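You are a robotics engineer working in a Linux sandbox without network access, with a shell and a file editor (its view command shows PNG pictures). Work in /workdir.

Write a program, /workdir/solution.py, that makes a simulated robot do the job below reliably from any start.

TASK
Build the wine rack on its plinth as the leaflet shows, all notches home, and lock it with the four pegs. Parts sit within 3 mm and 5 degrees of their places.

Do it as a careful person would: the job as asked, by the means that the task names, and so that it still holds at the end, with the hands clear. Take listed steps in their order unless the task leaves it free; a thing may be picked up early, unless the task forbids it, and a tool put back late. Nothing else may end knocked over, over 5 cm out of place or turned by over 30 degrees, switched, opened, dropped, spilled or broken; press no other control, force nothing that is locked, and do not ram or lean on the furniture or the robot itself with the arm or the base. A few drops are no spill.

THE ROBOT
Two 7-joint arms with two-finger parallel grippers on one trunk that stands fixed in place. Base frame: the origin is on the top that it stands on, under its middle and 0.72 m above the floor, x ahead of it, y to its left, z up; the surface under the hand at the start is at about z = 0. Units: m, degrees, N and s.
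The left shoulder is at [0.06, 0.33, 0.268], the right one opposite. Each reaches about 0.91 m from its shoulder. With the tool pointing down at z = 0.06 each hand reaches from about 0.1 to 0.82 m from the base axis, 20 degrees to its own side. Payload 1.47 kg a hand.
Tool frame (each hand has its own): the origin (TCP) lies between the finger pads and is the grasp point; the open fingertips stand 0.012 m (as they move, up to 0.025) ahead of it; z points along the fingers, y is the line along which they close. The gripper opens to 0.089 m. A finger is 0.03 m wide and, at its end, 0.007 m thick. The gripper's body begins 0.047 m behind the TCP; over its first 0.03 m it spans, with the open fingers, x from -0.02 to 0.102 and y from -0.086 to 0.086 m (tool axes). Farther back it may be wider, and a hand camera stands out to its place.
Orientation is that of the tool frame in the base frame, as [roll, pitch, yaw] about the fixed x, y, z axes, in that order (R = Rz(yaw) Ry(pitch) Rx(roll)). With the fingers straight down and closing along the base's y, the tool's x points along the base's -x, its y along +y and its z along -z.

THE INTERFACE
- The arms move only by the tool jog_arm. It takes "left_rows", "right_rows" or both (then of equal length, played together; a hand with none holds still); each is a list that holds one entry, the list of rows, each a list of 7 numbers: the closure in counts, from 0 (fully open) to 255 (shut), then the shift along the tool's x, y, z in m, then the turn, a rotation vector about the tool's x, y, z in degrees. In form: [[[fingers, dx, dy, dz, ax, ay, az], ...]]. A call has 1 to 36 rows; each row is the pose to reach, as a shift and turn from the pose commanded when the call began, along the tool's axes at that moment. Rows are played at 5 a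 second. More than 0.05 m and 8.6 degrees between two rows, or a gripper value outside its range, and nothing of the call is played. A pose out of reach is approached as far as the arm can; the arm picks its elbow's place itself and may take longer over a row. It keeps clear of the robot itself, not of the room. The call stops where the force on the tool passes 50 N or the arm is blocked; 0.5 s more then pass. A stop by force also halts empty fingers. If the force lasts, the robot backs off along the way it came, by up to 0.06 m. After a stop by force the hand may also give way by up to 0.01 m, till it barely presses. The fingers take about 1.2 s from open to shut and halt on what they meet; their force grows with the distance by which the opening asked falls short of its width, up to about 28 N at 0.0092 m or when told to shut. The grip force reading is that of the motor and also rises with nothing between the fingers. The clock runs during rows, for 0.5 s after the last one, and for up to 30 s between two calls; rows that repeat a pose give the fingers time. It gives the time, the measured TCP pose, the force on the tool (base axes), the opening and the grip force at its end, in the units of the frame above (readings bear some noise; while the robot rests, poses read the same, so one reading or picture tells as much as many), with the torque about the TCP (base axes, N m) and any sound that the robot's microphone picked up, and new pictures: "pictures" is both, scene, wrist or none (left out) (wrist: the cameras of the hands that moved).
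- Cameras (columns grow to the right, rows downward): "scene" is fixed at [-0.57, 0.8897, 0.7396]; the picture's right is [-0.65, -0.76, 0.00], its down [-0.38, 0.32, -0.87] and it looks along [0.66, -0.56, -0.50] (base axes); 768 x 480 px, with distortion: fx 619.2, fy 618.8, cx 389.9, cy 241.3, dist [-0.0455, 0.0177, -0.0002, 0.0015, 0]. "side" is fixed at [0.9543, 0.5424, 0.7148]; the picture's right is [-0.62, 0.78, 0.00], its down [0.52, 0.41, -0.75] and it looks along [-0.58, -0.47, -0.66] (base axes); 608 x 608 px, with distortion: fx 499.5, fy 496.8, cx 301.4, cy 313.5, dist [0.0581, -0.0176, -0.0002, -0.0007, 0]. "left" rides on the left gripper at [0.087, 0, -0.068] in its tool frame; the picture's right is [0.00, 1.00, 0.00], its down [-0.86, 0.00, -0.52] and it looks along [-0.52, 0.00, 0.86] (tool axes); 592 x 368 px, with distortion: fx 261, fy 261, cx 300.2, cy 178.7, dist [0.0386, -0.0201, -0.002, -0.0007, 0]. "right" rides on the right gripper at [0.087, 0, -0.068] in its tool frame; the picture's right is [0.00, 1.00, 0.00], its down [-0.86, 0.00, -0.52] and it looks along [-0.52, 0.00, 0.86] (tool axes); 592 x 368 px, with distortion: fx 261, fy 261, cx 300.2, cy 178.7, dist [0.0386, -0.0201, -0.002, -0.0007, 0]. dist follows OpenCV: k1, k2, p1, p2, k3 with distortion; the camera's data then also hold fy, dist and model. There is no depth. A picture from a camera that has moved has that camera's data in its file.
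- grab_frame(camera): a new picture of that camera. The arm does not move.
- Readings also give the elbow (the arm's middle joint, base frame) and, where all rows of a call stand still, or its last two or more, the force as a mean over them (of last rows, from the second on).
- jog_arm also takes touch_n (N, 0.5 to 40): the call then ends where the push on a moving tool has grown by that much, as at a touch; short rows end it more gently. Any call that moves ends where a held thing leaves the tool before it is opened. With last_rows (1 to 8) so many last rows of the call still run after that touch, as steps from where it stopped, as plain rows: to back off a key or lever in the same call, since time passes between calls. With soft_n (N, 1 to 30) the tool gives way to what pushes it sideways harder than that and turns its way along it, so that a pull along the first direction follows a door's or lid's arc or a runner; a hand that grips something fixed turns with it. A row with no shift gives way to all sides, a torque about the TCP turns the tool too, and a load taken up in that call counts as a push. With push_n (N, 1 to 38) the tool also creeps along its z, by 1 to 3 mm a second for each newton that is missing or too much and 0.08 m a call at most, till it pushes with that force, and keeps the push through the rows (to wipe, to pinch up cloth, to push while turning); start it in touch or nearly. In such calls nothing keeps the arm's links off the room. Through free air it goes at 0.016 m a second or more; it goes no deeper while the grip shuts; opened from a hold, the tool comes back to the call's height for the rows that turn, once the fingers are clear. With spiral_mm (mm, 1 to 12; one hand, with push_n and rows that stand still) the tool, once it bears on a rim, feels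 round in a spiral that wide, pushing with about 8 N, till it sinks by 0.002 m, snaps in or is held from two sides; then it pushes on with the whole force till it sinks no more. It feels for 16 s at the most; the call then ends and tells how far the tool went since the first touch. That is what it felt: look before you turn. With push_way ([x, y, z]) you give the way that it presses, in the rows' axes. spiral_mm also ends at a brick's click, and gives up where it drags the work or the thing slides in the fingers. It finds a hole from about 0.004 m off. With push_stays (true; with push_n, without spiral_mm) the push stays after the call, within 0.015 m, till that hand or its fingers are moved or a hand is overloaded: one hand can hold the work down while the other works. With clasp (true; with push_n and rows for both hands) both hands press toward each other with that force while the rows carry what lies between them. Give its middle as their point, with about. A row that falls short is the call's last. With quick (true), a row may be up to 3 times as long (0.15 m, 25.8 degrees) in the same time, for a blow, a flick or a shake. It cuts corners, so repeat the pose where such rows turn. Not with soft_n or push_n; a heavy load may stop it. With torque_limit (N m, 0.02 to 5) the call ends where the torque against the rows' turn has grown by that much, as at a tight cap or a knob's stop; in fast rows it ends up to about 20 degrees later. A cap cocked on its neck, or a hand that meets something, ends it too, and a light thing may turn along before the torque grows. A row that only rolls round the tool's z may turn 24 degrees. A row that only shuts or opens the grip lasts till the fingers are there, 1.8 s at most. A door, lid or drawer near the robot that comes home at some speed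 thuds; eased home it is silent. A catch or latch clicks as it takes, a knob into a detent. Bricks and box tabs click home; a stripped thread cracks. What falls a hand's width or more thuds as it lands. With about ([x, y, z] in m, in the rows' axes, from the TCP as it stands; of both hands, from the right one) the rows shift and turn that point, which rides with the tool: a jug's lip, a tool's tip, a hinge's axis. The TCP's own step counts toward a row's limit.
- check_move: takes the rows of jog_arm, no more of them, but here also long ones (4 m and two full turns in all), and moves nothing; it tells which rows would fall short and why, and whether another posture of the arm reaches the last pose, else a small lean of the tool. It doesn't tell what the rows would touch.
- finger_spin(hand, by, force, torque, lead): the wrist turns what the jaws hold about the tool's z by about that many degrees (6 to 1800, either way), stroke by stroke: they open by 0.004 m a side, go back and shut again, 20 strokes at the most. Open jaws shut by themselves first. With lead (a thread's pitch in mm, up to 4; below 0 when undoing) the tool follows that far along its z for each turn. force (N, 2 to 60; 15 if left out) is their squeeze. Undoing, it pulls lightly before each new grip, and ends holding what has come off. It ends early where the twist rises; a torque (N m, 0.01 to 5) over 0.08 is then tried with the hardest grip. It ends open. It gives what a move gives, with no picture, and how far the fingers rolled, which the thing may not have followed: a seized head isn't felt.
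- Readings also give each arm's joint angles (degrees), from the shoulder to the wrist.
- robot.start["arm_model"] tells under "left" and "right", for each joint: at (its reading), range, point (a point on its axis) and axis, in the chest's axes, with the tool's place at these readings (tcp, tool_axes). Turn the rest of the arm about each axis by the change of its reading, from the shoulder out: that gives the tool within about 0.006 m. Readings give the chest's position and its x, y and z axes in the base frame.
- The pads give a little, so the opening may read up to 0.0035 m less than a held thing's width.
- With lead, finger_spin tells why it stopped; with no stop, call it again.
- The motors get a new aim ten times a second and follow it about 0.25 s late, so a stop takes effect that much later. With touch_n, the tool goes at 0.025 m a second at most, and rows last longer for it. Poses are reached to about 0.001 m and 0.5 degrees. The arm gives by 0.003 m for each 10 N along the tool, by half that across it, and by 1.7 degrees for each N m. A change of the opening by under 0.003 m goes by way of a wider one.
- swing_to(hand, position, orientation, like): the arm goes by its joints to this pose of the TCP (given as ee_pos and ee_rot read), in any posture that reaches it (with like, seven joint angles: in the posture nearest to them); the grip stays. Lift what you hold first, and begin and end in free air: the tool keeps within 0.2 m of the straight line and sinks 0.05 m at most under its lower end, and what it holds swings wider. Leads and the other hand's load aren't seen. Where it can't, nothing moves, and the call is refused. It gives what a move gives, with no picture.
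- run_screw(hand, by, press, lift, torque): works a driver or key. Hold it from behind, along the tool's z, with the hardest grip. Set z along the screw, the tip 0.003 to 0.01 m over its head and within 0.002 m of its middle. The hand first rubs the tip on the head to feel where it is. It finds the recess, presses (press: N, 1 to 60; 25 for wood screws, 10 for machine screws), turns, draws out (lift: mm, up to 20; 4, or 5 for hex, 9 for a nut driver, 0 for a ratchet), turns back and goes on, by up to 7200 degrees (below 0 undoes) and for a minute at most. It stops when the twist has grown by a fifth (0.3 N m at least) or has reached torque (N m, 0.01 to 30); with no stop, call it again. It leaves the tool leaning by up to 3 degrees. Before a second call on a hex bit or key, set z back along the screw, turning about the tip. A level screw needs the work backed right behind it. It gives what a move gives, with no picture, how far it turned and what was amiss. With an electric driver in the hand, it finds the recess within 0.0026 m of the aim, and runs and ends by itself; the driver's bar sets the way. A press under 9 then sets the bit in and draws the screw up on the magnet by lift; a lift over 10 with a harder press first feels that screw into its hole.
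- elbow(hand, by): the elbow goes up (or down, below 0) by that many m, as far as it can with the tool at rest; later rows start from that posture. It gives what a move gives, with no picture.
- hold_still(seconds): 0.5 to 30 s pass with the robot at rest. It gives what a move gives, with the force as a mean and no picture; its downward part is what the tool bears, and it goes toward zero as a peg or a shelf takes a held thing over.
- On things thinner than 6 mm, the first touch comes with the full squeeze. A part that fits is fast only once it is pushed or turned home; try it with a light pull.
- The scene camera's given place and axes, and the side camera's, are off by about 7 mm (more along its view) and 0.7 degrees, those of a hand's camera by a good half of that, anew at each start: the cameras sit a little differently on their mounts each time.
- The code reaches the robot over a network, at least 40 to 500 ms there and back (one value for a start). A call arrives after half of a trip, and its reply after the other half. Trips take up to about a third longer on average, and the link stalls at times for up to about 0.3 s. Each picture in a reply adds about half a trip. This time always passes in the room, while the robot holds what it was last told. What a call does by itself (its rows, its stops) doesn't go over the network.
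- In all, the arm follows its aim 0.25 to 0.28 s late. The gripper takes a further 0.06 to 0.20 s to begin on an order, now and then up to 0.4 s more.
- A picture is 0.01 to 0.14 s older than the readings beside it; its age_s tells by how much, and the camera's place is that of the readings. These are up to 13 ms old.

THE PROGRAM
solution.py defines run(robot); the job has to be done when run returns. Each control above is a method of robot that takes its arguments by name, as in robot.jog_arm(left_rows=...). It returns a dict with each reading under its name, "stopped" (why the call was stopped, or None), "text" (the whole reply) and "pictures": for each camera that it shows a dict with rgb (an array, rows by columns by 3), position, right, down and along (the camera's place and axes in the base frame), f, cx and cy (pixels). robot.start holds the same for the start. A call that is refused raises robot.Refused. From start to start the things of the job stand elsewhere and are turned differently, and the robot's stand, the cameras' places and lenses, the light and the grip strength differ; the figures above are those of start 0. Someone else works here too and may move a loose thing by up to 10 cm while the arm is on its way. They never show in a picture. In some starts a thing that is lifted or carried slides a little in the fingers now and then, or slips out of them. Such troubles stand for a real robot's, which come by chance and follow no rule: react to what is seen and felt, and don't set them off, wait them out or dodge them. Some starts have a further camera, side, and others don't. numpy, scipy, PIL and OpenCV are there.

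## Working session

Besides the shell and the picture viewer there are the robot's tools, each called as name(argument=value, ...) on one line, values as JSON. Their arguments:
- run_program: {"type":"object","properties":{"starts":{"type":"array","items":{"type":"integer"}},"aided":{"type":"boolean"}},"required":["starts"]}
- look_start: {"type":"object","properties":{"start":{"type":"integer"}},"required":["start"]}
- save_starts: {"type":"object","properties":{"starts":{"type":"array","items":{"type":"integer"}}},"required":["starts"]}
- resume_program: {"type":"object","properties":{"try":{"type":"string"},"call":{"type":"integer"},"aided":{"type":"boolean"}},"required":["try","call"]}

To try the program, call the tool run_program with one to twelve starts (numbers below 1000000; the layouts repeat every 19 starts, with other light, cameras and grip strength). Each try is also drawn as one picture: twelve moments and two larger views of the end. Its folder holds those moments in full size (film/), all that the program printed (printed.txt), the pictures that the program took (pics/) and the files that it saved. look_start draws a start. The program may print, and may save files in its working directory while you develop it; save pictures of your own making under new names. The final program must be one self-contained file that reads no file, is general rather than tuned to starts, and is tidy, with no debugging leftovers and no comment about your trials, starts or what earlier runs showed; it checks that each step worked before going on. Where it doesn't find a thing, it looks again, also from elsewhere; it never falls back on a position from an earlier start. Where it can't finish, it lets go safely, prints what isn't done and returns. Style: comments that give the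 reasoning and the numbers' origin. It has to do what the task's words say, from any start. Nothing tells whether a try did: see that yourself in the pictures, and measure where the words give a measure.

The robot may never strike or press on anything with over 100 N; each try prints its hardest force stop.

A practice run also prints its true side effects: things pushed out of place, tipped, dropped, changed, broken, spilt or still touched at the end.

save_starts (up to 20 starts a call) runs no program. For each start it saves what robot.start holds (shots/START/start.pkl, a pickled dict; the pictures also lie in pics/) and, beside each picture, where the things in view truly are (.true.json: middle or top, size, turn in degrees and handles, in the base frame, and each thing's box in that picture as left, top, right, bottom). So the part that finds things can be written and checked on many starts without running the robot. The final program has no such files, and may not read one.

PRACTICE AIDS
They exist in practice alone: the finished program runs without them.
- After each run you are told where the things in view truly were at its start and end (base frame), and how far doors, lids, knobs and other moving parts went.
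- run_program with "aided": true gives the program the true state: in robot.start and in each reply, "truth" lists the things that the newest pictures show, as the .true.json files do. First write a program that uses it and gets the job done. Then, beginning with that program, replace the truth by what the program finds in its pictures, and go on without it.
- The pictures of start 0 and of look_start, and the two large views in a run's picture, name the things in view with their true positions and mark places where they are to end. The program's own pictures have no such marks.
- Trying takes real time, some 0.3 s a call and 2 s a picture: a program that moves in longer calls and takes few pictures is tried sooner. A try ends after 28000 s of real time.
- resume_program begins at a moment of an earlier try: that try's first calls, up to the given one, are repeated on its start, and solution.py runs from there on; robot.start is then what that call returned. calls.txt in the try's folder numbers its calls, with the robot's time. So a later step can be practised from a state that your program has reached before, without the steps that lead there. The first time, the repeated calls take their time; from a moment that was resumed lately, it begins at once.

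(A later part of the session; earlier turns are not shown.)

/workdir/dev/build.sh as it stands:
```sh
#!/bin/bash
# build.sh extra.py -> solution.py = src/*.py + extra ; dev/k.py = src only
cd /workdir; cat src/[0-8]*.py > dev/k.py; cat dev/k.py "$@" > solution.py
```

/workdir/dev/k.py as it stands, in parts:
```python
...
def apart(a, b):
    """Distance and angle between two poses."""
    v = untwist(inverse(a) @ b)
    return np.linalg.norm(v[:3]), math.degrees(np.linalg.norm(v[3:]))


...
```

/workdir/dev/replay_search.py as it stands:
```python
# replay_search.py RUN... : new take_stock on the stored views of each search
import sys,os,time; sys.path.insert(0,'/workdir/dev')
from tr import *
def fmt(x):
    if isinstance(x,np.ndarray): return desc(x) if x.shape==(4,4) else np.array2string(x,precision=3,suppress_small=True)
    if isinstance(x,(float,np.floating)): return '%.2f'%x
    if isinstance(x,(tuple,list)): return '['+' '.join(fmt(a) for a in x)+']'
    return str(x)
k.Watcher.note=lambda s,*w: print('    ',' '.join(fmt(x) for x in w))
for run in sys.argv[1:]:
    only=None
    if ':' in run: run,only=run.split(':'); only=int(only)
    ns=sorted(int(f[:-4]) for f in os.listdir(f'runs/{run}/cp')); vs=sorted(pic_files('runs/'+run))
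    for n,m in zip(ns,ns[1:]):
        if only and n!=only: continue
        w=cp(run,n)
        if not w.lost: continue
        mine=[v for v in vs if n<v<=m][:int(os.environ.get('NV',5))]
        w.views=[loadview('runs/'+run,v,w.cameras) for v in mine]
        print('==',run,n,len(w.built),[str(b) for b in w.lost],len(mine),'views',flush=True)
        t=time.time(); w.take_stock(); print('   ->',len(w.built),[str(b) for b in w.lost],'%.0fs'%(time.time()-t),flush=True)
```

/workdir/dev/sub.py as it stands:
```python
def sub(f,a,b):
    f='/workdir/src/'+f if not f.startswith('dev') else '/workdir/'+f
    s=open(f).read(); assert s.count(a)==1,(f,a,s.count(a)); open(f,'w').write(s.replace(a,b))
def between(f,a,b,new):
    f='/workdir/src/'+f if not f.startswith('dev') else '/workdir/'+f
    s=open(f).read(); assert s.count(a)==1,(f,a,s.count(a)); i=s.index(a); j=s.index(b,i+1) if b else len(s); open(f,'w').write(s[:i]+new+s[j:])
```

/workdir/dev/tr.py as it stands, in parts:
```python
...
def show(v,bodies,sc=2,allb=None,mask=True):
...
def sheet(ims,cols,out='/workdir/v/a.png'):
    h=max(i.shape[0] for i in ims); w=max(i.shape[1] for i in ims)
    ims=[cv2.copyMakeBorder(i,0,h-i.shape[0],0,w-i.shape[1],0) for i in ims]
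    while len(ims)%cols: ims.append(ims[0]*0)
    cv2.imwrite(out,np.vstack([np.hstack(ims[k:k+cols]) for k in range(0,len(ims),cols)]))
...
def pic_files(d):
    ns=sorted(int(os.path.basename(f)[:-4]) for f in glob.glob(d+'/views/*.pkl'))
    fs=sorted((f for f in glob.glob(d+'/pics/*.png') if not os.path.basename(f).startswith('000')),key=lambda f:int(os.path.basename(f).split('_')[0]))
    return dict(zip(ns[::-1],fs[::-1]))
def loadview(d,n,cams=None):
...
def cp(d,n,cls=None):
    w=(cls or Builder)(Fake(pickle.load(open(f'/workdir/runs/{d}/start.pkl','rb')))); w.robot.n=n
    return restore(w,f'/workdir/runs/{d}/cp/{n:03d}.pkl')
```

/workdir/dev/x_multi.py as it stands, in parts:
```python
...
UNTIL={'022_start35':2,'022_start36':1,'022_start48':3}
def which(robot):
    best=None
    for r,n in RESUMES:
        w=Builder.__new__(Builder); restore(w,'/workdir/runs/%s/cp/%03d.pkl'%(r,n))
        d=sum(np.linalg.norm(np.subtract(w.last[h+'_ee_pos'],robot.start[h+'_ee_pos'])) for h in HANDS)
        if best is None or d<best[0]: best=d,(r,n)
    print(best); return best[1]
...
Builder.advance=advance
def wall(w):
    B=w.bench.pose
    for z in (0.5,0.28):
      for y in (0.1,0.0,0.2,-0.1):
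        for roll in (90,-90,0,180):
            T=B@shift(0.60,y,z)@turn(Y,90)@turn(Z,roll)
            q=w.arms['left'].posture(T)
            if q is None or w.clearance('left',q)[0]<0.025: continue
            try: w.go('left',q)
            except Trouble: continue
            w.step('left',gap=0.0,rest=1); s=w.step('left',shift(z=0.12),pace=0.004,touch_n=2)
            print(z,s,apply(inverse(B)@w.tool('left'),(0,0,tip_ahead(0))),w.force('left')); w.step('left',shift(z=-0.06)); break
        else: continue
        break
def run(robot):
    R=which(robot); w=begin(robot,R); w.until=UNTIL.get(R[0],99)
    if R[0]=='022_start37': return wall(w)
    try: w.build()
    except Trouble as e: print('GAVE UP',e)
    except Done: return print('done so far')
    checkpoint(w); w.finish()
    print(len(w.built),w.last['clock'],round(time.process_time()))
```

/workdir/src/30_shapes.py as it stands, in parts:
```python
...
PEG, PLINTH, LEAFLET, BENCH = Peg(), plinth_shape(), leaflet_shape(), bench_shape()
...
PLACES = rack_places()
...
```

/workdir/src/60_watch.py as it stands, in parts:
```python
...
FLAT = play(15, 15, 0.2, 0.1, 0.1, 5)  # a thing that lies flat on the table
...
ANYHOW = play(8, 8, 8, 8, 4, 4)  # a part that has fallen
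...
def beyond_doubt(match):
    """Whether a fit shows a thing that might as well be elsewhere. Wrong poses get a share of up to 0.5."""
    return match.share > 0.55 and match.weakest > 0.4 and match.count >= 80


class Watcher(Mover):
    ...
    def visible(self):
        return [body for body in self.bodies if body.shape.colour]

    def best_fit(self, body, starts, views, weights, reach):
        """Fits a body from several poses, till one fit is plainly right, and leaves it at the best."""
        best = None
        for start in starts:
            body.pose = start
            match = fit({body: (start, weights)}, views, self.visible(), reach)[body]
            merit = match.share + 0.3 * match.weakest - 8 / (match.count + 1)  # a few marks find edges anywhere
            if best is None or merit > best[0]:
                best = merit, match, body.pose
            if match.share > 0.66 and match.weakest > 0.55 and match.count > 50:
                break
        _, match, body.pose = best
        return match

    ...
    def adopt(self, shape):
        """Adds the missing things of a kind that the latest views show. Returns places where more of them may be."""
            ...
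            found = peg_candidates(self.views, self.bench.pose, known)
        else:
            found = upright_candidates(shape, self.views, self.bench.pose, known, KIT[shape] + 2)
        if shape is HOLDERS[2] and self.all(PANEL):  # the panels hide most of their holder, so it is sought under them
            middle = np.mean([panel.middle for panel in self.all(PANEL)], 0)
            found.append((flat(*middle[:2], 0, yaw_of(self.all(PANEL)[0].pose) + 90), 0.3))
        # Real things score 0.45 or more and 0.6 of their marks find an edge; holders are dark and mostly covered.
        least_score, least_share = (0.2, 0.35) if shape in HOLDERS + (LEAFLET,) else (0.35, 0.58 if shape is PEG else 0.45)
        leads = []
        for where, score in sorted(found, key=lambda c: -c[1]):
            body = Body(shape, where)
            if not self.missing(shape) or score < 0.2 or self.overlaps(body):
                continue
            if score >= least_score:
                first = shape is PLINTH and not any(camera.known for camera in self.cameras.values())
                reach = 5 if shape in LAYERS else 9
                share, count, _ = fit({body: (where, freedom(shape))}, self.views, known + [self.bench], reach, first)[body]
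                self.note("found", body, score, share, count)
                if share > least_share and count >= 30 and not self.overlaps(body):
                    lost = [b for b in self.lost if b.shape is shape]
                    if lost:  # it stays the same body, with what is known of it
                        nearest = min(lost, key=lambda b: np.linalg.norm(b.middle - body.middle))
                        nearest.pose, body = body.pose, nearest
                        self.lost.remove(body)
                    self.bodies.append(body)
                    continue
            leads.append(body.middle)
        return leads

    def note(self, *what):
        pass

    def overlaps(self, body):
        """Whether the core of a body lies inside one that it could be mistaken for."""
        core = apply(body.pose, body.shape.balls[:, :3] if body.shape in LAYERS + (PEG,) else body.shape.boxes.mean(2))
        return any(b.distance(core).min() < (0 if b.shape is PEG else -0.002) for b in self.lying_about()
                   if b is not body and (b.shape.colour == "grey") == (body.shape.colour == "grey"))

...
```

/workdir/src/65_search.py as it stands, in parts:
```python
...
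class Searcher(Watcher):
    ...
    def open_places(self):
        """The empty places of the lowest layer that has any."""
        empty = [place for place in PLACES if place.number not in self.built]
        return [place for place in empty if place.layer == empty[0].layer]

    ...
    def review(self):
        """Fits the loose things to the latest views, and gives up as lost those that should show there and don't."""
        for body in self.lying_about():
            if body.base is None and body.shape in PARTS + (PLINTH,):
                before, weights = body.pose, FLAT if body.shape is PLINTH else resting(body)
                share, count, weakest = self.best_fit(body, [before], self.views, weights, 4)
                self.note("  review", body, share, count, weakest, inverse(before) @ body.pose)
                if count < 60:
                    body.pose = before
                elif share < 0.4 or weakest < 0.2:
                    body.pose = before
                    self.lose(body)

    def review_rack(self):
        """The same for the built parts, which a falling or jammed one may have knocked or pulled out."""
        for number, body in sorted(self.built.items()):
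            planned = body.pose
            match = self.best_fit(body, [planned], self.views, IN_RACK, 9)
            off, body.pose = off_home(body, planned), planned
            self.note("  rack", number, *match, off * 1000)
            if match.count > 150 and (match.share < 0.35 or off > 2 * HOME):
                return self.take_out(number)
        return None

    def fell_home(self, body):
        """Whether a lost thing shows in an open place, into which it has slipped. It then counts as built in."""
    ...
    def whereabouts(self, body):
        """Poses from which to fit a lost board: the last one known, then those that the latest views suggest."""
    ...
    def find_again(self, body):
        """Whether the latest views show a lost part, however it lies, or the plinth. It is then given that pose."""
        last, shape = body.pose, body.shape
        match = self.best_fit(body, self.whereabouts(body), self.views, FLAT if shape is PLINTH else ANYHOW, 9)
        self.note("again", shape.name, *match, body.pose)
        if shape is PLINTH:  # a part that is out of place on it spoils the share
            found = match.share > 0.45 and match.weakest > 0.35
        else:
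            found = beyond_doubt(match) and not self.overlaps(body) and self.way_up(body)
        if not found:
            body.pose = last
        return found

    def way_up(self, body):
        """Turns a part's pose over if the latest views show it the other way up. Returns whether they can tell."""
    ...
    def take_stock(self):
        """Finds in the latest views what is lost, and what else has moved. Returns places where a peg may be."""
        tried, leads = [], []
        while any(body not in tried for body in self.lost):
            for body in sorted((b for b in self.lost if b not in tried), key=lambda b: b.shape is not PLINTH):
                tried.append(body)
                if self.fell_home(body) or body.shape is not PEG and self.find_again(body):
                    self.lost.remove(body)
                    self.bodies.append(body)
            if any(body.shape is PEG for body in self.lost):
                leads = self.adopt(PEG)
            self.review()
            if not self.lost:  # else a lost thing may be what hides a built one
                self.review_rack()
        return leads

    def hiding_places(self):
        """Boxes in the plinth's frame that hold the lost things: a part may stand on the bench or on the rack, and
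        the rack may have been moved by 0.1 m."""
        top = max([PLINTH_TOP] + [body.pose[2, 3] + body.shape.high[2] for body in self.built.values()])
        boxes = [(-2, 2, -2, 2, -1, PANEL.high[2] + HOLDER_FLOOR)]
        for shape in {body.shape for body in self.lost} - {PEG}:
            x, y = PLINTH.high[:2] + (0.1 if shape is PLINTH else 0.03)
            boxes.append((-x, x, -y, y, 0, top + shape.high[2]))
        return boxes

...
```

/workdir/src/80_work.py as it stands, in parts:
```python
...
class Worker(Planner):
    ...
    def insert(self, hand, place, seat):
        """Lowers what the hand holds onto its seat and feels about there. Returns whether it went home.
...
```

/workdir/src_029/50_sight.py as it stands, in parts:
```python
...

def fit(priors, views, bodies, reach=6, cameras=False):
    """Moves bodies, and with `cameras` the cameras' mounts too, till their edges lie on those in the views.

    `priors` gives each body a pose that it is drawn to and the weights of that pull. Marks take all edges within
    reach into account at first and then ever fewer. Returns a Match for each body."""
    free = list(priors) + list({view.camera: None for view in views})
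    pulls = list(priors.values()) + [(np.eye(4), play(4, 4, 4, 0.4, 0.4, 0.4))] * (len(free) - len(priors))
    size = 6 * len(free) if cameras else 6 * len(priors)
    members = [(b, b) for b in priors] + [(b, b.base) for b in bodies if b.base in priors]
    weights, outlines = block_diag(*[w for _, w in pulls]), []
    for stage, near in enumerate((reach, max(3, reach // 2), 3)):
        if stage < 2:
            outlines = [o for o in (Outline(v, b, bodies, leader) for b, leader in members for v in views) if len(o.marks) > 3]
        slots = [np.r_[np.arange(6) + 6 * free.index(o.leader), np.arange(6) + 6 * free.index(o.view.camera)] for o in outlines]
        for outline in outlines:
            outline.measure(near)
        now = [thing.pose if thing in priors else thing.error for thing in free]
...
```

```bash
cd /workdir; sleep 60; pgrep -f replay_search; cat /tmp/r1.txt /tmp/r2.txt > /tmp/r.txt; python3 - <<'E'
import numpy as np
L=open('/tmp/r.txt').read().split('\n'); cur=None; rows=[]
for l in L:
    if l.startswith('=='): cur=l
    t=l.split()
    if t[:1]==['rack']:
        n,s,c,wk,off=int(t[1]),float(t[2]),int(t[3]),float(t[4]),float(t[5]); rows.append((n,s,c,wk,off))
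        if c>150 and (s<0.45 or off>2.0): print(cur[:40],l)
R=np.array(rows); R=R[R[:,2]>150]; print(len(R),np.percentile(R[:,1],[0,1,5,50]),np.percentile(R[:,4],[50,95,99,100]))
for i,l in enumerate(L):
    if l.startswith('=='): cur=l; buf=[]
    if 'again' in l or 'way up' in l: buf.append(l)
    if 'fell home' in l and float(l.split()[3])>0.45: print('  FH',cur[:30],l)
    if l.startswith('   ->') and '[]' not in l: print(cur[:110],l[:100]); print('\n'.join(buf))
E
```

```text
13977
== 028_start76 449 7 ['rail at (0.314, 0        rack 3 0.61 174 0.60 4.23
== 028_start76 700 13 ['top bar at (0.30        rack 5 0.71 255 0.67 2.70
== 028_start76 795 15 ['peg at (0.249, -        rack 5 0.63 229 0.57 2.60
== 028_start76 795 15 ['peg at (0.249, -        rack 9 0.60 163 0.56 2.17
== 028_start77 302 3 ['plinth at (0.412,        rack 0 0.55 169 0.49 5.88
== 028_start77 373 3 ['plinth at (0.412,        rack 0 0.73 187 0.68 5.57
== 028_start77 423 3 ['plinth at (0.412,        rack 0 0.73 191 0.68 5.59
== 028_start79 701 15 ['peg at (0.262, 0        rack 4 0.56 274 0.55 3.06
== 028_start79 750 15 ['peg at (0.311, -        rack 4 0.54 237 0.51 3.82
== 028_start79 826 16 ['peg at (0.213, 0        rack 3 0.60 291 0.58 2.07
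== 028_start79 826 16 ['peg at (0.213, 0        rack 4 0.52 189 0.51 2.99
== 028_start81 387 8 ['side panel at (0.        rack 1 0.63 162 0.61 4.95
== 028_start81 434 9 ['side panel at (0.        rack 1 0.53 190 0.49 4.93
== 028_start81 595 9 ['side panel at (0.        rack 1 0.51 164 0.48 4.41
== 028_start81 779 12 ['top bar at (0.37        rack 4 0.63 271 0.59 4.11
== 028_start81 940 14 ['peg at (0.298, 0        rack 3 0.60 231 0.58 2.48
== 028_start81 940 14 ['peg at (0.298, 0        rack 4 0.64 228 0.62 2.91
== 028_start85 442 7 ['rail at (0.385, 0        rack 0 0.51 152 0.49 7.19
== 028_start85 581 8 ['side panel at (0.        rack 2 0.56 212 0.55 5.29
== 028_start87 718 14 ['peg at (0.552, -        rack 4 0.62 185 0.52 3.62
== 028_start87 787 15 ['peg at (0.554, 0        rack 4 0.63 186 0.62 3.31
== 028_start92 750 13 ['top bar at (0.56        rack 5 0.66 195 0.62 2.92
== 028_start92 898 15 ['peg at (0.372, 0        rack 5 0.61 217 0.60 3.38
== 028_start92 966 16 ['peg at (0.415, -        rack 4 0.72 189 0.69 3.06
145 [0.51   0.5144 0.56   0.69  ] [0.08   4.374  5.7524 7.19  ]
  FH == 028_start76 449 7 ['rail at        fell home? 3 0.61 174 0.60 (0.2 0.4 2.4 | -0.05 -0.81 0.19)
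== 028_start76 449 7 ['rail at (0.314, 0.136, 0.429)'] 5 views    -> 3 ['side panel at (0.380, 0.119, 0.097)', 'rail at (0.316, -0.029, 0.152)'] 18s
     again rail 0.77 808 0.71 (179.7 304.6 -0.6 | -1.01 0.05 -89.27)
       way up [0.78 0.29]
     again rail 0.70 584 0.66 (313.3 133.5 173.6 | -0.28 -0.06 -93.54)
       way up [0.72 0.28]
     again rail 0.67 271 0.65 (316.1 -29.1 129.6 | -0.23 0.08 90.23)
       way up [0.68 0.28]
     again side panel 0.68 254 0.59 (380.2 119.1 150.5 | 179.91 -0.11 0.33)
     again side panel 0.68 254 0.59 (380.4 118.9 44.5 | -0.09 -0.11 0.34)
     again rail 0.69 334 0.65 (316.0 -29.1 129.7 | -0.11 -0.11 -89.91)
== 028_start76 927 17 ['peg at (0.075, -0.081, 0.237)'] 5 views    -> 17 ['peg at (0.075, -0.081, 0.237)'] 2s

== 028_start76 1038 17 ['peg at (0.075, -0.081, 0.237)'] 5 views    -> 17 ['peg at (0.075, -0.081, 0.237)'] 2s

== 028_start77 249 3 ['plinth at (0.413, 0.193, 0.010)'] 5 views    -> 3 ['plinth at (0.413, 0.193, 0.010)'] 2s
     again plinth 0.40 1476 0.37 (412.7 191.6 -0.4 | -0.13 0.04 165.09)
== 028_start77 302 3 ['plinth at (0.412, 0.192, 0.010)'] 5 views    -> 1 ['runner at (0.557, 0.153, 0.028)'] 10s
     again plinth 0.46 1478 0.42 (413.2 187.3 -0.3 | -0.29 0.11 166.65)
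     again runner 0.44 224 0.40 (556.0 151.0 16.2 | -0.96 2.15 75.90)
     again rail 0.65 742 0.62 (427.7 249.3 22.0 | -2.19 0.01 -13.39)
       way up [0.65 0.28]
  FH == 028_start77 373 3 ['plinth         fell home? 0 0.57 250 0.48 (1.0 -0.8 2.4 | 0.04 -2.40 -0.80)
== 028_start77 373 3 ['plinth at (0.412, 0.192, 0.010)'] 5 views    -> 1 ['runner at (0.557, 0.153, 0.029)'] 9s
     again plinth 0.51 1959 0.49 (412.9 187.3 0.1 | -0.23 0.09 166.55)
     again runner 0.59 208 0.57 (556.0 153.3 46.1 | -178.44 2.30 75.67)
       way up [0.17 0.34]
     again rail 0.73 935 0.67 (427.7 249.1 22.2 | -2.54 0.03 -13.40)
       way up [0.76 0.32]
  FH == 028_start77 423 3 ['plinth         fell home? 0 0.57 254 0.49 (1.0 -0.7 2.4 | 0.37 -2.33 -0.78)
== 028_start77 423 3 ['plinth at (0.412, 0.192, 0.010)'] 5 views    -> 1 ['runner at (0.557, 0.153, 0.029)'] 10s
     again plinth 0.52 1971 0.49 (412.7 187.2 0.2 | -0.09 0.05 166.53)
     again runner 0.60 278 0.49 (556.1 151.5 16.1 | 1.07 -2.49 -104.24)
       way up [0.34 0.16]
     again rail 0.72 937 0.67 (427.7 249.1 22.1 | -2.51 0.03 -13.42)
       way up [0.75 0.32]
== 028_start77 521 3 ['plinth at (0.413, 0.188, 0.010)'] 5 views    -> 3 ['plinth at (0.413, 0.188, 0.010)', 'side panel at (0.432, 0.507, 0.058)'] 8s
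     again plinth 0.26 1960 0.19 (413.1 192.4 -0.3 | -0.01 -0.11 165.47)
     again side panel 0.65 118 0.60 (430.0 492.9 5.4 | -0.91 -0.37 -179.78)
== 028_start81 387 8 ['side panel at (0.436, -0.127, 0.275)'] 5 views    -> 1 ['runner at (0.361, -0.007, 0.028)', 'rail at (0.297, 0.141, 0.044)', 'side panel at (0.361,
     again side panel 0.72 492 0.68 (440.2 -131.3 69.5 | 120.01 0.68 179.94)
     again runner 0.38 451 0.33 (360.9 -5.6 79.1 | 175.93 -0.97 -0.25)
     again rail 0.72 437 0.68 (426.2 140.9 129.5 | 0.06 0.06 89.82)
       way up [0.74 0.22]
     again rail 0.34 630 0.28 (295.9 141.2 22.6 | 1.06 -0.24 89.74)
     again side panel 0.54 553 0.52 (361.2 -6.2 45.1 | 0.43 -0.14 -0.19)
     again side panel 0.48 565 0.46 (360.7 -6.4 150.2 | 179.59 -0.35 -0.32)
     again rail 0.72 431 0.68 (426.2 140.8 129.5 | -0.06 -0.06 -90.17)
     again rail 0.65 499 0.63 (296.7 141.2 130.1 | 0.43 -0.06 89.60)
       way up [0.69 0.18]
     again rail 0.19 165 0.18 (260.9 539.2 1.8 | -2.10 0.24 -86.30)
== 028_start81 434 9 ['side panel at (0.441, -0.085, 0.043)'] 5 views    -> 1 ['runner at (0.361, -0.007, 0.028)', 'rail at (0.426, 0.141, 0.044)', 'side panel at (0.362,
     again side panel 0.76 590 0.71 (440.9 -35.3 32.7 | 89.92 0.06 -0.74)
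     again runner 0.58 108 0.41 (-0.0 128.5 121.1 | -79.50 -22.60 -27.02)
       way up [0.46 0.36]
     again rail 0.36 650 0.31 (288.9 142.6 128.9 | 12.40 0.72 90.89)
     again rail 0.64 664 0.57 (295.8 140.9 129.8 | -1.61 0.17 -90.42)
       way up [0.72 0.18]
     again side panel 0.57 564 0.57 (360.7 -6.4 44.6 | -0.33 0.04 -180.00)
     again side panel 0.45 193 0.41 (362.6 286.9 43.8 | 3.18 0.05 -179.66)
     again rail 0.70 528 0.65 (425.9 140.9 129.4 | -0.06 -0.03 -90.13)
       way up [0.74 0.26]
     again rail 0.69 609 0.66 (296.4 140.7 129.9 | 0.51 -0.11 89.60)
     again side panel 0.66 43 0.64 (362.1 290.5 152.5 | 0.35 0.42 -0.07)
     again rail 0.13 147 0.13 (265.2 537.7 -3.0 | 2.84 0.05 -89.18)
     again rail 0.61 34 0.54 (221.8 542.8 6.7 | -1.50 0.14 -89.07)
  FH == 028_start81 471 9 ['side pa        fell home? 9 0.54 26 0.20 (0.3 0.3 -2.1 | -0.07 -0.10 -0.07)
== 028_start81 595 9 ['side panel at (0.452, -0.084, 0.278)'] 5 views    -> 1 ['runner at (0.367, -0.004, 0.028)', 'rail at (0.429, 0.146, 0.043)', 'rail at (0.299, 0.143
     again side panel 0.68 610 0.65 (336.1 -198.9 18.7 | -80.36 1.84 -100.87)
     again runner 0.30 394 0.29 (367.2 -2.8 17.2 | 1.53 -0.26 0.59)
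     again rail 0.36 578 0.31 (430.3 145.8 21.6 | 2.95 -0.01 -88.84)
     again rail 0.41 638 0.36 (295.8 143.0 130.6 | -9.29 -0.53 -87.45)
     again side panel 0.49 652 0.48 (367.2 -2.8 44.5 | 0.20 0.03 0.87)
     again side panel 0.37 198 0.32 (363.0 292.2 43.3 | -0.67 0.49 -179.29)
     again rail 0.63 534 0.60 (428.8 145.9 129.6 | 0.03 -0.00 -88.87)
       way up [0.63 0.24]
     again rail 0.61 659 0.54 (299.4 143.8 130.0 | 0.45 -0.16 90.99)
       way up [0.68 0.17]
     again side panel 0.63 483 0.59 (367.2 -2.8 44.5 | 0.21 -0.02 0.88)
     again rail 0.13 158 0.12 (261.3 539.6 3.9 | 3.35 -3.74 -86.91)
     again rail 0.56 43 0.41 (209.2 536.4 4.1 | -0.10 -1.35 -84.12)
== 028_start81 779 12 ['top bar at (0.370, 0.181, 0.375)'] 5 views    -> 5 ['side panel at (0.362, 0.292, 0.098)', 'rail at (0.429, 0.146, 0.152)', 'rail at (0.299, 0.
     again top bar 0.63 211 0.55 (377.3 196.9 271.3 | -80.43 -0.14 143.60)
       way up [0.58 0.14]
     again side panel 0.39 520 0.30 (361.4 292.3 48.9 | 0.07 -0.16 -179.10)
     again rail 0.40 652 0.37 (430.0 145.2 130.1 | 0.02 -0.32 -88.74)
     again rail 0.52 763 0.45 (299.8 143.6 130.0 | -0.09 0.10 91.09)
     again side panel 0.44 371 0.41 (362.0 292.7 152.6 | 0.17 0.25 1.00)
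     again side panel 0.49 107 0.41 (365.9 -2.8 154.2 | -0.94 0.94 0.64)
     again rail 0.56 261 0.49 (299.4 143.5 238.2 | -0.79 -0.25 -89.01)
       way up [0.59 0.13]
     again rail 0.61 240 0.53 (429.2 145.9 237.3 | 0.09 0.02 90.82)
       way up [0.67 0.21]
     again plinth 0.38 2633 0.34 (364.4 144.3 0.0 | -0.08 -0.12 -89.13)
  FH == 028_start85 356 5 ['side pa        fell home? 4 0.70 524 0.63 (0.4 -0.4 -0.8 | -0.21 -0.10 0.27)
== 028_start85 442 7 ['rail at (0.385, 0.157, 0.260)'] 5 views    -> 1 ['runner at (0.333, 0.310, 0.028)', 'rail at (0.384, 0.157, 0.044)', 'side panel at (0.333, 
     again rail 0.65 914 0.62 (398.6 155.4 140.1 | -48.92 -0.08 84.81)
       way up [0.64 0.15]
     again runner 0.25 321 0.24 (334.5 307.9 17.1 | -6.61 -1.08 -4.76)
     again rail 0.71 1011 0.63 (254.6 168.4 129.8 | 0.22 -0.04 84.87)
       way up [0.77 0.14]
     again rail 0.47 504 0.43 (384.5 157.2 21.1 | 0.46 -0.11 84.84)
     again side panel 0.57 388 0.54 (306.0 14.7 44.2 | 0.11 -0.13 174.79)
     again side panel 0.52 414 0.50 (332.7 310.7 45.0 | -0.33 -0.08 175.06)
     again rail 0.74 958 0.66 (254.6 168.4 129.8 | 0.19 -0.04 84.88)
== 028_start85 555 8 ['side panel at (0.426, 0.380, 0.208)'] 5 views    -> 8 ['side panel at (0.426, 0.380, 0.208)'] 14s
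     again side panel 0.38 643 0.29 (427.3 398.2 27.5 | -14.09 0.17 0.01)
     again side panel 0.67 695 0.63 (427.0 437.1 126.5 | 157.95 0.09 -0.00)
== 028_start85 581 8 ['side panel at (0.427, 0.416, 0.117)'] 5 views    -> 3 ['side panel at (0.333, 0.309, 0.097)', 'rail at (0.385, 0.156, 0.152)'] 29s
     again side panel 0.71 653 0.66 (419.8 436.0 128.6 | 162.87 0.12 0.09)
     again rail 0.68 547 0.62 (384.9 156.3 129.5 | -0.46 -0.09 -95.03)
       way up [0.71 0.35]
     again side panel 0.65 134 0.61 (306.3 12.7 45.2 | 1.74 -0.23 174.68)
     again side panel 0.53 472 0.51 (333.4 309.4 150.2 | -179.69 -0.09 174.97)
     again rail 0.64 348 0.59 (255.0 167.9 129.6 | 0.29 -0.06 84.95)
       way up [0.64 0.13]
     again rail 0.69 529 0.62 (384.9 156.3 129.6 | -0.44 -0.11 -95.03)
== 028_start87 561 11 ['rail at (0.420, 0.224, 0.308)'] 5 views    -> 11 ['rail at (0.420, 0.224, 0.308)'] 10s
     again rail 0.53 323 0.53 (418.3 236.0 246.7 | 44.44 0.06 6.28)
== 028_start88 131 0 ['peg at (0.440, 0.182, 0.092)'] 5 views    -> 0 ['peg at (0.440, 0.182, 0.092)'] 4s

  FH == 028_start90 198 2 ['rail at        fell home? 3 0.75 1015 0.71 (-0.2 -0.1 -0.4 | -0.32 0.06 -0.06)
  FH == 028_start91 553 7 ['rail at        fell home? 7 0.74 644 0.66 (-0.8 -0.3 0.6 | 0.25 0.02 -0.27)
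== 028_start92 662 13 ['top bar at (0.566, 0.296, 0.352)'] 5 views    -> 13 ['top bar at (0.566, 0.296, 0.352)'] 7s
     again top bar 0.25 100 0.12 (660.6 336.0 280.6 | -89.61 -7.53 -168.67)
```

```bash
cd /workdir; pkill -f replay_search; python3 - <<'E'
import numpy as np
L=open('/tmp/r.txt').read().split('\n'); rows=[]
layer=lambda n: min(n//2,7)
for l in L:
    t=l.split()
    if l.startswith('=='): cur=l; built=int(t[3])
    if t[:1]==['rack']:
        n,s,c,wk,off=int(t[1]),float(t[2]),int(t[3]),float(t[4]),float(t[5])
        if layer(n)>=layer(built)-1:
            rows.append((n,s,c,wk,off))
            if c>100 and (s<0.55 or off>1.2): print(cur[:40],l)
R=np.array(rows); print(len(R)); R=R[R[:,2]>150]; print(len(R),np.percentile(R[:,1],[0,1,5,50]),np.percentile(R[:,4],[50,95,99,100]))
E
cat > /tmp/a.py <<'E'
import sys,os; sys.path.insert(0,'/workdir/dev')
from tr import *
run='028_start77'; w=cp(run,521); vs=[v for v in sorted(pic_files('runs/'+run)) if v>521][:5]
V=[loadview('runs/'+run,v,w.cameras) for v in vs]
sheet([show(v,[w.plinth]+list(w.built.values()),1,w.visible()) for v in V[:4]],2)
E
python3 /tmp/a.py
```

```text
== 028_start77 302 3 ['plinth at (0.412,        rack 0 0.55 169 0.49 5.88
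== 028_start77 373 3 ['plinth at (0.412,        rack 0 0.73 187 0.68 5.57
== 028_start77 423 3 ['plinth at (0.412,        rack 0 0.73 191 0.68 5.59
== 028_start77 474 3 ['rail at (0.604, -        rack 2 0.71 117 0.69 1.61
== 028_start87 787 15 ['peg at (0.554, 0        rack 12 0.68 123 0.51 2.17
120
50 [0.55   0.5892 0.63   0.7   ] [-0.045   3.563   5.7379  5.88  ]
```

View /workdir/v/a.png

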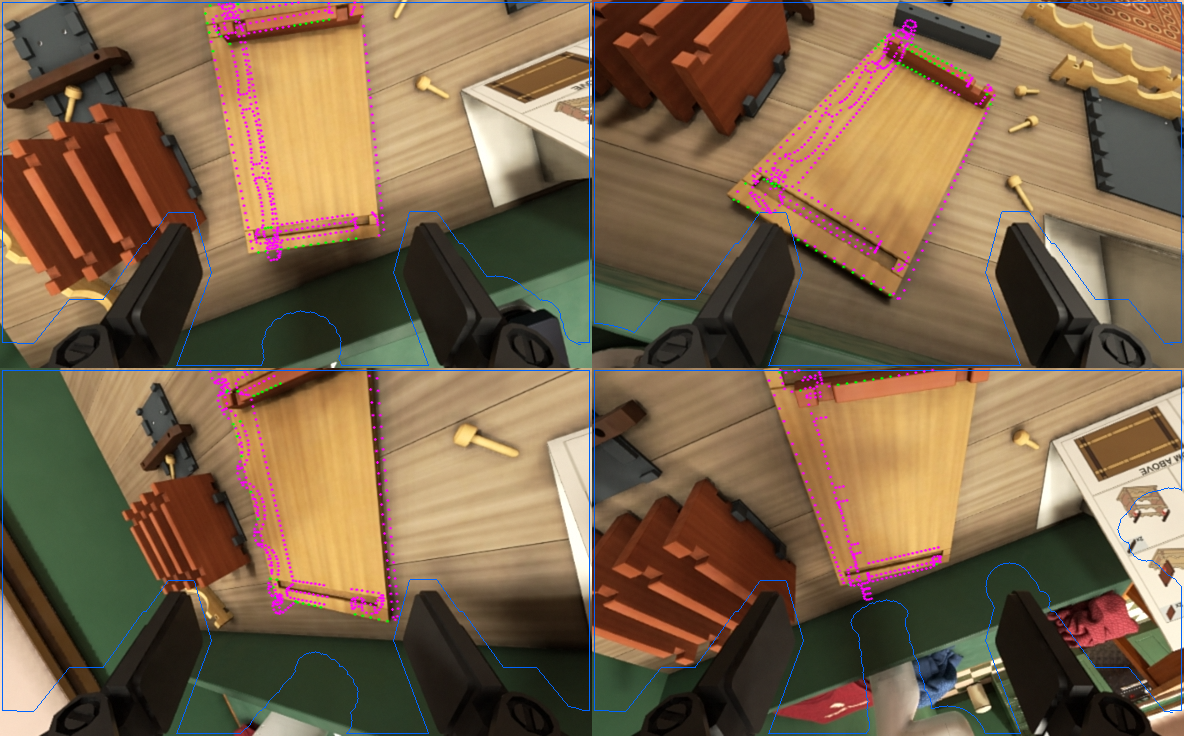

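```bash
cd /workdir; cat > /tmp/e.py <<'E'
import sys; sys.path.insert(0,'/workdir/dev')
from sub import *
sub('50_sight.py','def fit(priors, views, bodies, reach=6, cameras=False):','def fit(priors, views, bodies, reach=6, cameras=False, alone=False):')
sub('50_sight.py','''reach into account at first and then ever fewer. Returns a Match for each body."""''','''reach into account at first and then ever fewer. The edges of what is built on a body count as its own, unless
    it is fitted `alone`. Returns a Match for each body."""''')
sub('50_sight.py','if b.base in priors]','if b.base in priors and not alone]')
sub('60_watch.py','def best_fit(self, body, starts, views, weights, reach):','def best_fit(self, body, starts, views, weights, reach, alone=False):')
sub('60_watch.py','views, self.visible(), reach)[body]','views, self.visible(), reach, alone=alone)[body]')
sub('65_search.py','self.best_fit(body, [before], self.views, weights, 4)','self.best_fit(body, [before], self.views, weights, 4, alone=True)')
sub('65_search.py','''        """The same for the built parts, which a falling or jammed one may have knocked or pulled out."""
        for number, body in sorted(self.built.items()):
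            planned = body.pose
''','''        """The same for the built parts that are not yet held down at both ends: a falling or jammed one may have
        knocked or pulled them out. Lower ones are too well hidden to judge, and can't move without these."""
        layer = self.open_places()[0].layer
        for number in [n for n in sorted(self.built) if PLACES[n].layer >= layer - 1]:
            body, planned = self.built[number], self.built[number].pose
''')
between('65_search.py','''        last, shape = body.pose, body.shape''','''        if not found:''','''        last, shape = body.pose, body.shape
        match = self.best_fit(body, self.whereabouts(body), self.views, FLAT if shape is PLINTH else ANYHOW, 9, alone=True)
        self.note("again", shape.name, *match, body.pose)
        if shape is PLINTH:  # its lower edges are lost in its own shadow
            found = match.share > 0.42 and match.weakest > 0.35
        else:
            distance, angle = apart(last, body.pose)
            found = beyond_doubt(match) and not self.overlaps(body) and (distance < 0.02 and angle < 15 or self.way_up(body))
''')
between('65_search.py','''        tried, leads = [], []''','''    def hiding_places''','''        leads = []
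        for _ in range(4):
            missing = sorted(self.lost, key=lambda body: body.shape is not PLINTH)
            for body in missing:
                if self.fell_home(body) or body.shape is not PEG and self.find_again(body):
                    self.lost.remove(body)
                    self.bodies.append(body)
            if any(body.shape is PEG for body in self.lost):
                leads = self.adopt(PEG)
            self.review()
            if not self.lost and self.open_places():  # a thing that is still lost may be what hides a built one
                self.review_rack()
            if not self.lost or set(self.lost) == set(missing):
                break
        return leads

''')
E
python3 /tmp/e.py; bash dev/build.sh; (python3 dev/replay_search.py 028_start76 028_start77 028_start79 028_start81 028_start82 028_start83 028_start92 > /tmp/r1.txt 2>&1 &) ; timeout 570 python3 dev/replay_search.py 028_start85 028_start87 028_start88 028_start90 028_start91  > /tmp/r2.txt 2>&1; while pgrep -f replay_search >/dev/null; do sleep 3; done; cat /tmp/r1.txt /tmp/r2.txt > /tmp/r.txt; cat > /tmp/s.py <<'E'
import numpy as np
L=open('/tmp/r.txt').read().split('\n'); P=[]
for i,l in enumerate(L):
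    if l.startswith('=='): cur=l; buf=[]
    if 'review plinth' in l: t=l.split(')')[1].split(); P.append([float(x) for x in t[:3]])
    if 'again' in l or 'way up' in l: buf.append(l)
    if l.startswith('   ->') and ('[]' not in l or l.split()[1]!=cur.split()[3]): print(cur[:80],l[:100]); print('\n'.join(buf[:7]))
    if 'Error' in l: print(l)
P=np.array(P); P=P[P[:,1]>=60]; print(len(P),np.percentile(P,[0,2,10,50],axis=0))
E
python3 /tmp/s.py
```

```text
== 028_start76 927 17 ['peg at (0.075, -0.081, 0.237)'] 5 views    -> 17 ['peg at (0.075, -0.081, 0.237)'] 1s

== 028_start76 1038 17 ['peg at (0.075, -0.081, 0.237)'] 5 views    -> 17 ['peg at (0.075, -0.081, 0.237)'] 1s

== 028_start77 249 3 ['plinth at (0.413, 0.193, 0.010)'] 5 views    -> 1 [] 9s
     again plinth 0.71 309 0.46 (413.4 192.1 -0.2 | -0.01 0.02 165.46)
     again runner 0.45 217 0.43 (556.1 150.8 16.1 | -0.92 2.32 75.74)
     again rail 0.65 735 0.63 (427.7 249.1 22.3 | -2.35 0.05 -13.41)
     again runner 0.56 162 0.53 (556.1 150.9 16.1 | -0.92 2.24 75.77)
== 028_start77 302 3 ['plinth at (0.412, 0.192, 0.010)'] 5 views    -> 1 ['runner at (0.557, 0.155, 0.028)'] 11s
     again plinth 0.71 312 0.43 (413.3 192.2 -0.0 | -0.00 -0.03 165.46)
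     again runner 0.44 228 0.40 (556.5 151.1 16.4 | -1.96 2.36 75.80)
     again rail 0.64 744 0.62 (427.7 249.3 22.1 | -2.19 0.02 -13.39)
     again runner 0.55 175 0.50 (556.2 151.3 16.4 | -1.48 2.39 75.81)
== 028_start77 373 3 ['plinth at (0.412, 0.192, 0.010)'] 5 views    -> 0 [] 8s
     again plinth 0.73 378 0.59 (413.2 192.4 -0.4 | -0.31 0.05 165.48)
     again runner 0.58 243 0.56 (556.0 153.3 46.1 | 178.63 -2.29 -104.38)
       way up [0.19 0.34]
     again rail 0.72 938 0.68 (427.7 249.1 22.2 | -2.54 0.03 -13.41)
     again runner 0.72 198 0.66 (555.3 152.0 16.0 | 0.76 2.41 75.67)
     again runner 0.72 333 0.65 (267.4 220.2 16.5 | -1.11 2.74 75.44)
== 028_start77 423 3 ['plinth at (0.412, 0.192, 0.010)'] 5 views    -> 0 [] 11s
     again plinth 0.72 379 0.57 (413.1 192.3 -0.3 | -0.27 0.01 165.49)
     again runner 0.58 235 0.56 (555.8 153.3 46.2 | -178.57 2.42 75.62)
       way up [0.17 0.34]
     again rail 0.72 939 0.67 (427.7 249.1 22.1 | -2.49 0.03 -13.43)
     again runner 0.71 203 0.66 (555.9 151.7 16.2 | -0.77 2.51 75.70)
     again runner 0.72 331 0.66 (267.3 220.2 16.2 | -1.04 2.58 75.36)
== 028_start77 521 3 ['plinth at (0.413, 0.188, 0.010)'] 5 views    -> 3 ['side panel at (0.432, 0.507, 0.058)'] 5s
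     again plinth 0.76 377 0.67 (413.2 192.4 -0.3 | 0.06 -0.09 165.49)
     again side panel 0.65 118 0.60 (430.0 492.9 5.4 | -0.91 -0.37 -179.78)
== 028_start82 493 9 ['side panel at (0.659, 0.195, 0.309)'] 5 views    -> 9 ['side panel at (0.659, 0.195, 0.309)'] 5s
     again side panel 0.22 201 0.13 (883.8 144.3 54.5 | -105.31 22.36 -0.54)
== 028_start83 434 8 ['side panel at (0.505, 0.289, 0.254)'] 5 views    -> 9 [] 1s

== 028_start83 545 9 ['side panel at (0.516, -0.007, 0.254)'] 5 views    -> 10 [] 1s

== 028_start83 661 9 ['plinth at (0.510, 0.141, 0.010)'] 5 views    -> 6 [] 12s
     again plinth 0.57 197 0.50 (473.3 191.8 -0.0 | 0.04 -0.04 89.95)
     again rail 0.52 75 0.24 (541.1 383.4 160.1 | 169.73 17.44 86.87)
     again side panel 0.73 355 0.69 (482.6 33.7 202.6 | 107.30 -1.15 -176.33)
     again rail 0.71 161 0.58 (539.8 196.2 134.3 | -0.04 -2.05 -89.34)
     again rail 0.70 312 0.58 (409.2 196.3 133.4 | 0.83 0.81 90.14)
== 028_start83 745 9 ['plinth at (0.510, 0.141, 0.010)'] 5 views    -> 6 [] 18s
     again plinth 0.59 200 0.51 (473.1 192.0 -0.0 | 0.04 -0.06 89.94)
     again rail 0.46 242 0.39 (539.7 196.4 134.2 | -0.11 -1.73 -89.32)
     again side panel 0.74 355 0.72 (475.4 134.8 171.3 | -72.72 -1.11 -176.30)
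     again rail 0.71 155 0.59 (539.7 196.3 134.6 | -0.07 -1.98 -89.32)
     again rail 0.68 315 0.53 (409.2 196.7 133.7 | 0.84 0.59 89.99)
== 028_start92 662 13 ['top bar at (0.566, 0.296, 0.352)'] 5 views    -> 13 ['top bar at (0.566, 0.296, 0.352)'] 5s
     again top bar 0.25 100 0.12 (660.6 336.0 280.6 | -89.61 -7.53 -168.67)
== 028_start85 356 5 ['side panel at (0.335, 0.310, 0.147)'] 5 views    -> 6 [] 1s

== 028_start87 561 11 ['rail at (0.420, 0.224, 0.308)'] 5 views    -> 11 ['rail at (0.420, 0.224, 0.308)'] 6s
     again rail 0.53 323 0.53 (418.3 236.0 246.7 | 44.44 0.06 6.28)
== 028_start88 131 0 ['peg at (0.440, 0.182, 0.092)'] 5 views    -> 0 ['peg at (0.440, 0.182, 0.092)'] 3s

== 028_start90 198 2 ['rail at (0.431, 0.087, 0.092)'] 5 views    -> 3 [] 2s

== 028_start91 553 7 ['rail at (0.508, -0.138, 0.200)'] 5 views    -> 8 [] 1s

105 [[  0.48    65.       0.37  ]
 [  0.5416  83.88     0.4316]
 [  0.61   149.       0.48  ]
 [  0.69   253.       0.61  ]]
```

```bash
cd /workdir; python3 - <<'E'
s=open('dev/x_multi.py').read()
i=s.index('def which'); s="RESUMES=[('028_start90',198),('028_start83',545),('028_start91',727)]\nUNTIL={'028_start90':5,'028_start83':11,'028_start91':11}\n"+s[i:]
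i=s.index('def wall'); j=s.index('def run'); s=s[:i]+s[j:]
s=s.replace("    if R[0]=='022_start37': return wall(w)\n","")
open('dev/x_multi.py','w').write(s)
E
bash dev/build.sh dev/x_common.py dev/x_multi.py
```

```text
(no output)
```

resume_program(try="028_start90", call=198)

```text
start 90: the program ran to its end; ended at 423 s after 73 calls; force stops 0; side effects: none; picture: runs/035_start90/film.png
truly, at the start (base frame, m): rack plinth middle [0.404, 0.146, 0.011], turned 25.0 degrees; notched runner middle [0.684, 0.465, 0.021], turned 90.0 degrees; notched runner middle [0.642, 0.465, 0.021], turned 90.0 degrees; scalloped rail middle [0.676, -0.24, 0.028], turned 90.0 degrees; scalloped rail middle [0.634, -0.24, 0.028], turned 90.0 degrees; side panel middle [0.431, 0.387, 0.059], turned 180.0 degrees; side panel middle [0.431, 0.439, 0.059], turned 180.0 degrees; scalloped rail middle [0.592, -0.24, 0.028], turned 90.0 degrees; scalloped rail middle [0.415, -0.228, 0.022], turned -94.0 degrees; side panel middle [0.431, 0.491, 0.059], turned 180.0 degrees; side panel middle [0.431, 0.543, 0.059], turned 180.0 degrees; scalloped rail middle [0.508, -0.24, 0.028], turned 90.0 degrees; scalloped rail middle [0.466, -0.24, 0.028], turned 90.0 degrees; dark top bar middle [0.8, 0.375, 0.017], turned -149.0 degrees; dark top bar middle [0.823, 0.214, 0.017], turned 164.0 degrees; locking peg middle [0.675, 0.022, 0.007], turned -29.0 degrees
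truly, at the end (base frame, m): rack plinth middle [0.404, 0.146, 0.011], turned 25.0 degrees; notched runner middle [0.539, 0.209, 0.028], turned -65.0 degrees; notched runner middle [0.27, 0.084, 0.028], turned -65.0 degrees; scalloped rail middle [0.676, -0.24, 0.028], turned 90.0 degrees; scalloped rail middle [0.634, -0.24, 0.028], turned 90.0 degrees; side panel middle [0.431, 0.387, 0.059], turned 180.0 degrees; side panel middle [0.431, 0.439, 0.059], turned 180.0 degrees; scalloped rail middle [0.592, -0.24, 0.028], turned 90.0 degrees; scalloped rail middle [0.377, 0.205, 0.044], turned -155.0 degrees; side panel middle [0.431, 0.491, 0.059], turned 180.0 degrees; side panel middle [0.539, 0.209, 0.098], turned -65.0 degrees; scalloped rail middle [0.508, -0.24, 0.028], turned 90.0 degrees; scalloped rail middle [0.432, 0.088, 0.044], turned -155.0 degrees; dark top bar middle [0.8, 0.375, 0.017], turned -149.0 degrees; dark top bar middle [0.823, 0.214, 0.017], turned 164.0 degrees; locking peg middle [0.675, 0.022, 0.007], turned -29.0 degrees
(np.float64(0.0018072046901197465), ('028_start90', 198))
done so far
```

resume_program(try="028_start83", call=545)

```text
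start 83: the program ran to its end; ended at 1910 s after 409 calls; force stops 0; side effects: none; picture: runs/036_start83/film.png
truly, at the start (base frame, m): rack plinth middle [0.51, 0.142, 0.011], turned 92.0 degrees; notched runner middle [0.73, 0.455, 0.02], turned -177.0 degrees; notched runner middle [0.824, 0.255, 0.015], turned 121.0 degrees; scalloped rail middle [0.676, -0.24, 0.028], turned 90.0 degrees; scalloped rail middle [0.634, -0.24, 0.028], turned 90.0 degrees; side panel middle [0.431, 0.387, 0.059], turned 180.0 degrees; side panel middle [0.431, 0.439, 0.059], turned 180.0 degrees; scalloped rail middle [0.592, -0.24, 0.028], turned 90.0 degrees; scalloped rail middle [0.55, -0.24, 0.028], turned 90.0 degrees; side panel middle [0.431, 0.491, 0.059], turned 180.0 degrees; side panel middle [0.431, 0.543, 0.059], turned 180.0 degrees; scalloped rail middle [0.508, -0.24, 0.028], turned 90.0 degrees; scalloped rail middle [0.466, -0.24, 0.028], turned 90.0 degrees; dark top bar middle [0.6, 0.465, 0.023], turned 90.0 degrees; dark top bar middle [0.649, 0.633, 0.017], turned 177.0 degrees; locking peg middle [0.802, -0.203, 0.007], turned -134.0 degrees
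truly, at the end (base frame, m): rack plinth middle [0.51, 0.142, 0.011], turned 92.0 degrees; notched runner middle [0.505, 0.29, 0.028], turned -178.0 degrees; notched runner middle [0.516, -0.006, 0.028], turned 2.0 degrees; scalloped rail middle [0.626, 0.138, 0.062], turned -73.0 degrees; scalloped rail middle [0.634, -0.24, 0.028], turned 90.0 degrees; side panel middle [0.489, -0.081, 0.039], turned -160.0 degrees; side panel middle [0.512, 0.239, 0.088], turned -170.0 degrees; scalloped rail middle [0.445, 0.147, 0.055], turned -88.0 degrees; scalloped rail middle [0.55, -0.259, 0.028], turned 90.0 degrees; side panel middle [0.507, 0.165, 0.092], turned 134.0 degrees; side panel middle [0.519, -0.008, 0.13], turned -178.0 degrees; scalloped rail middle [0.383, -0.019, 0.018], turned 93.0 degrees; scalloped rail middle [0.576, 0.134, 0.055], turned -88.0 degrees; dark top bar middle [0.6, 0.465, 0.023], turned 90.0 degrees; dark top bar middle [0.649, 0.633, 0.017], turned 177.0 degrees; locking peg middle [0.802, -0.203, 0.007], turned -134.0 degrees
(np.float64(0.0017860125297027257), ('028_start83', 545))
Setback: not found: side panel
Setback: not found: side panel
Setback: not found: side panel
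GAVE UP not found: side panel
Not built in: 3 x rail, 2 x side panel, 2 x top bar, 4 x peg
7 1910.0 297
```

resume_program(try="028_start91", call=727)

```text
start 91: the program ran to its end; ended at 3113 s after 607 calls; force stops 1, the hardest at 50 N; side effects: none; picture: runs/037_start91/film.png
truly, at the start (base frame, m): rack plinth middle [0.508, -0.204, 0.011], turned -1.0 degrees; notched runner middle [0.058, -0.193, 0.015], turned 166.0 degrees; notched runner middle [0.325, -0.63, 0.015], turned -9.0 degrees; scalloped rail middle [0.224, 0.24, 0.028], turned -90.0 degrees; scalloped rail middle [0.266, 0.24, 0.028], turned -90.0 degrees; side panel middle [0.469, -0.387, 0.059], turned 0.0 degrees; side panel middle [0.469, -0.439, 0.059], turned 0.0 degrees; scalloped rail middle [0.308, 0.24, 0.028], turned -90.0 degrees; scalloped rail middle [0.35, 0.24, 0.028], turned -90.0 degrees; side panel middle [0.469, -0.491, 0.059], turned 0.0 degrees; side panel middle [0.469, -0.543, 0.059], turned 0.0 degrees; scalloped rail middle [0.392, 0.24, 0.028], turned -90.0 degrees; scalloped rail middle [0.475, 0.094, 0.022], turned -90.0 degrees; dark top bar middle [0.3, -0.465, 0.023], turned -90.0 degrees; dark top bar middle [0.281, -0.146, 0.017], turned -75.0 degrees; locking peg middle [0.132, -0.122, 0.007], turned -152.0 degrees
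truly, at the end (base frame, m): rack plinth middle [0.508, -0.203, 0.011], turned -1.0 degrees; notched runner middle [0.656, -0.206, 0.028], turned -91.0 degrees; notched runner middle [0.136, 0.049, 0.015], turned 150.0 degrees; scalloped rail middle [0.224, 0.24, 0.028], turned -90.0 degrees; scalloped rail middle [0.504, -0.138, 0.13], turned 177.0 degrees; side panel middle [0.343, -0.21, 0.137], turned 84.0 degrees; side panel middle [0.651, -0.207, 0.098], turned 89.0 degrees; scalloped rail middle [0.498, -0.257, 0.105], turned 173.0 degrees; scalloped rail middle [0.299, 0.098, 0.037], turned -90.0 degrees; side panel middle [0.595, -0.416, 0.053], turned -42.0 degrees; side panel middle [0.256, -0.569, 0.027], turned 136.0 degrees; scalloped rail middle [0.509, -0.138, 0.044], turned 179.0 degrees; scalloped rail middle [0.476, 0.097, 0.022], turned -90.0 degrees; dark top bar middle [0.3, -0.461, 0.023], turned -89.0 degrees; dark top bar middle [0.281, -0.146, 0.017], turned -75.0 degrees; locking peg middle [0.132, -0.122, 0.007], turned -152.0 degrees
(np.float64(0.09380252483000472), ('028_start91', 727))
Setback: the side panel at (0.621, -0.379, 0.164) slipped out of the right hand
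Setback: not found: runner
GAVE UP no headway
Not built in: 2 x runner, 6 x rail, 4 x side panel, 2 x top bar, 4 x peg
0 3112.4 740
```

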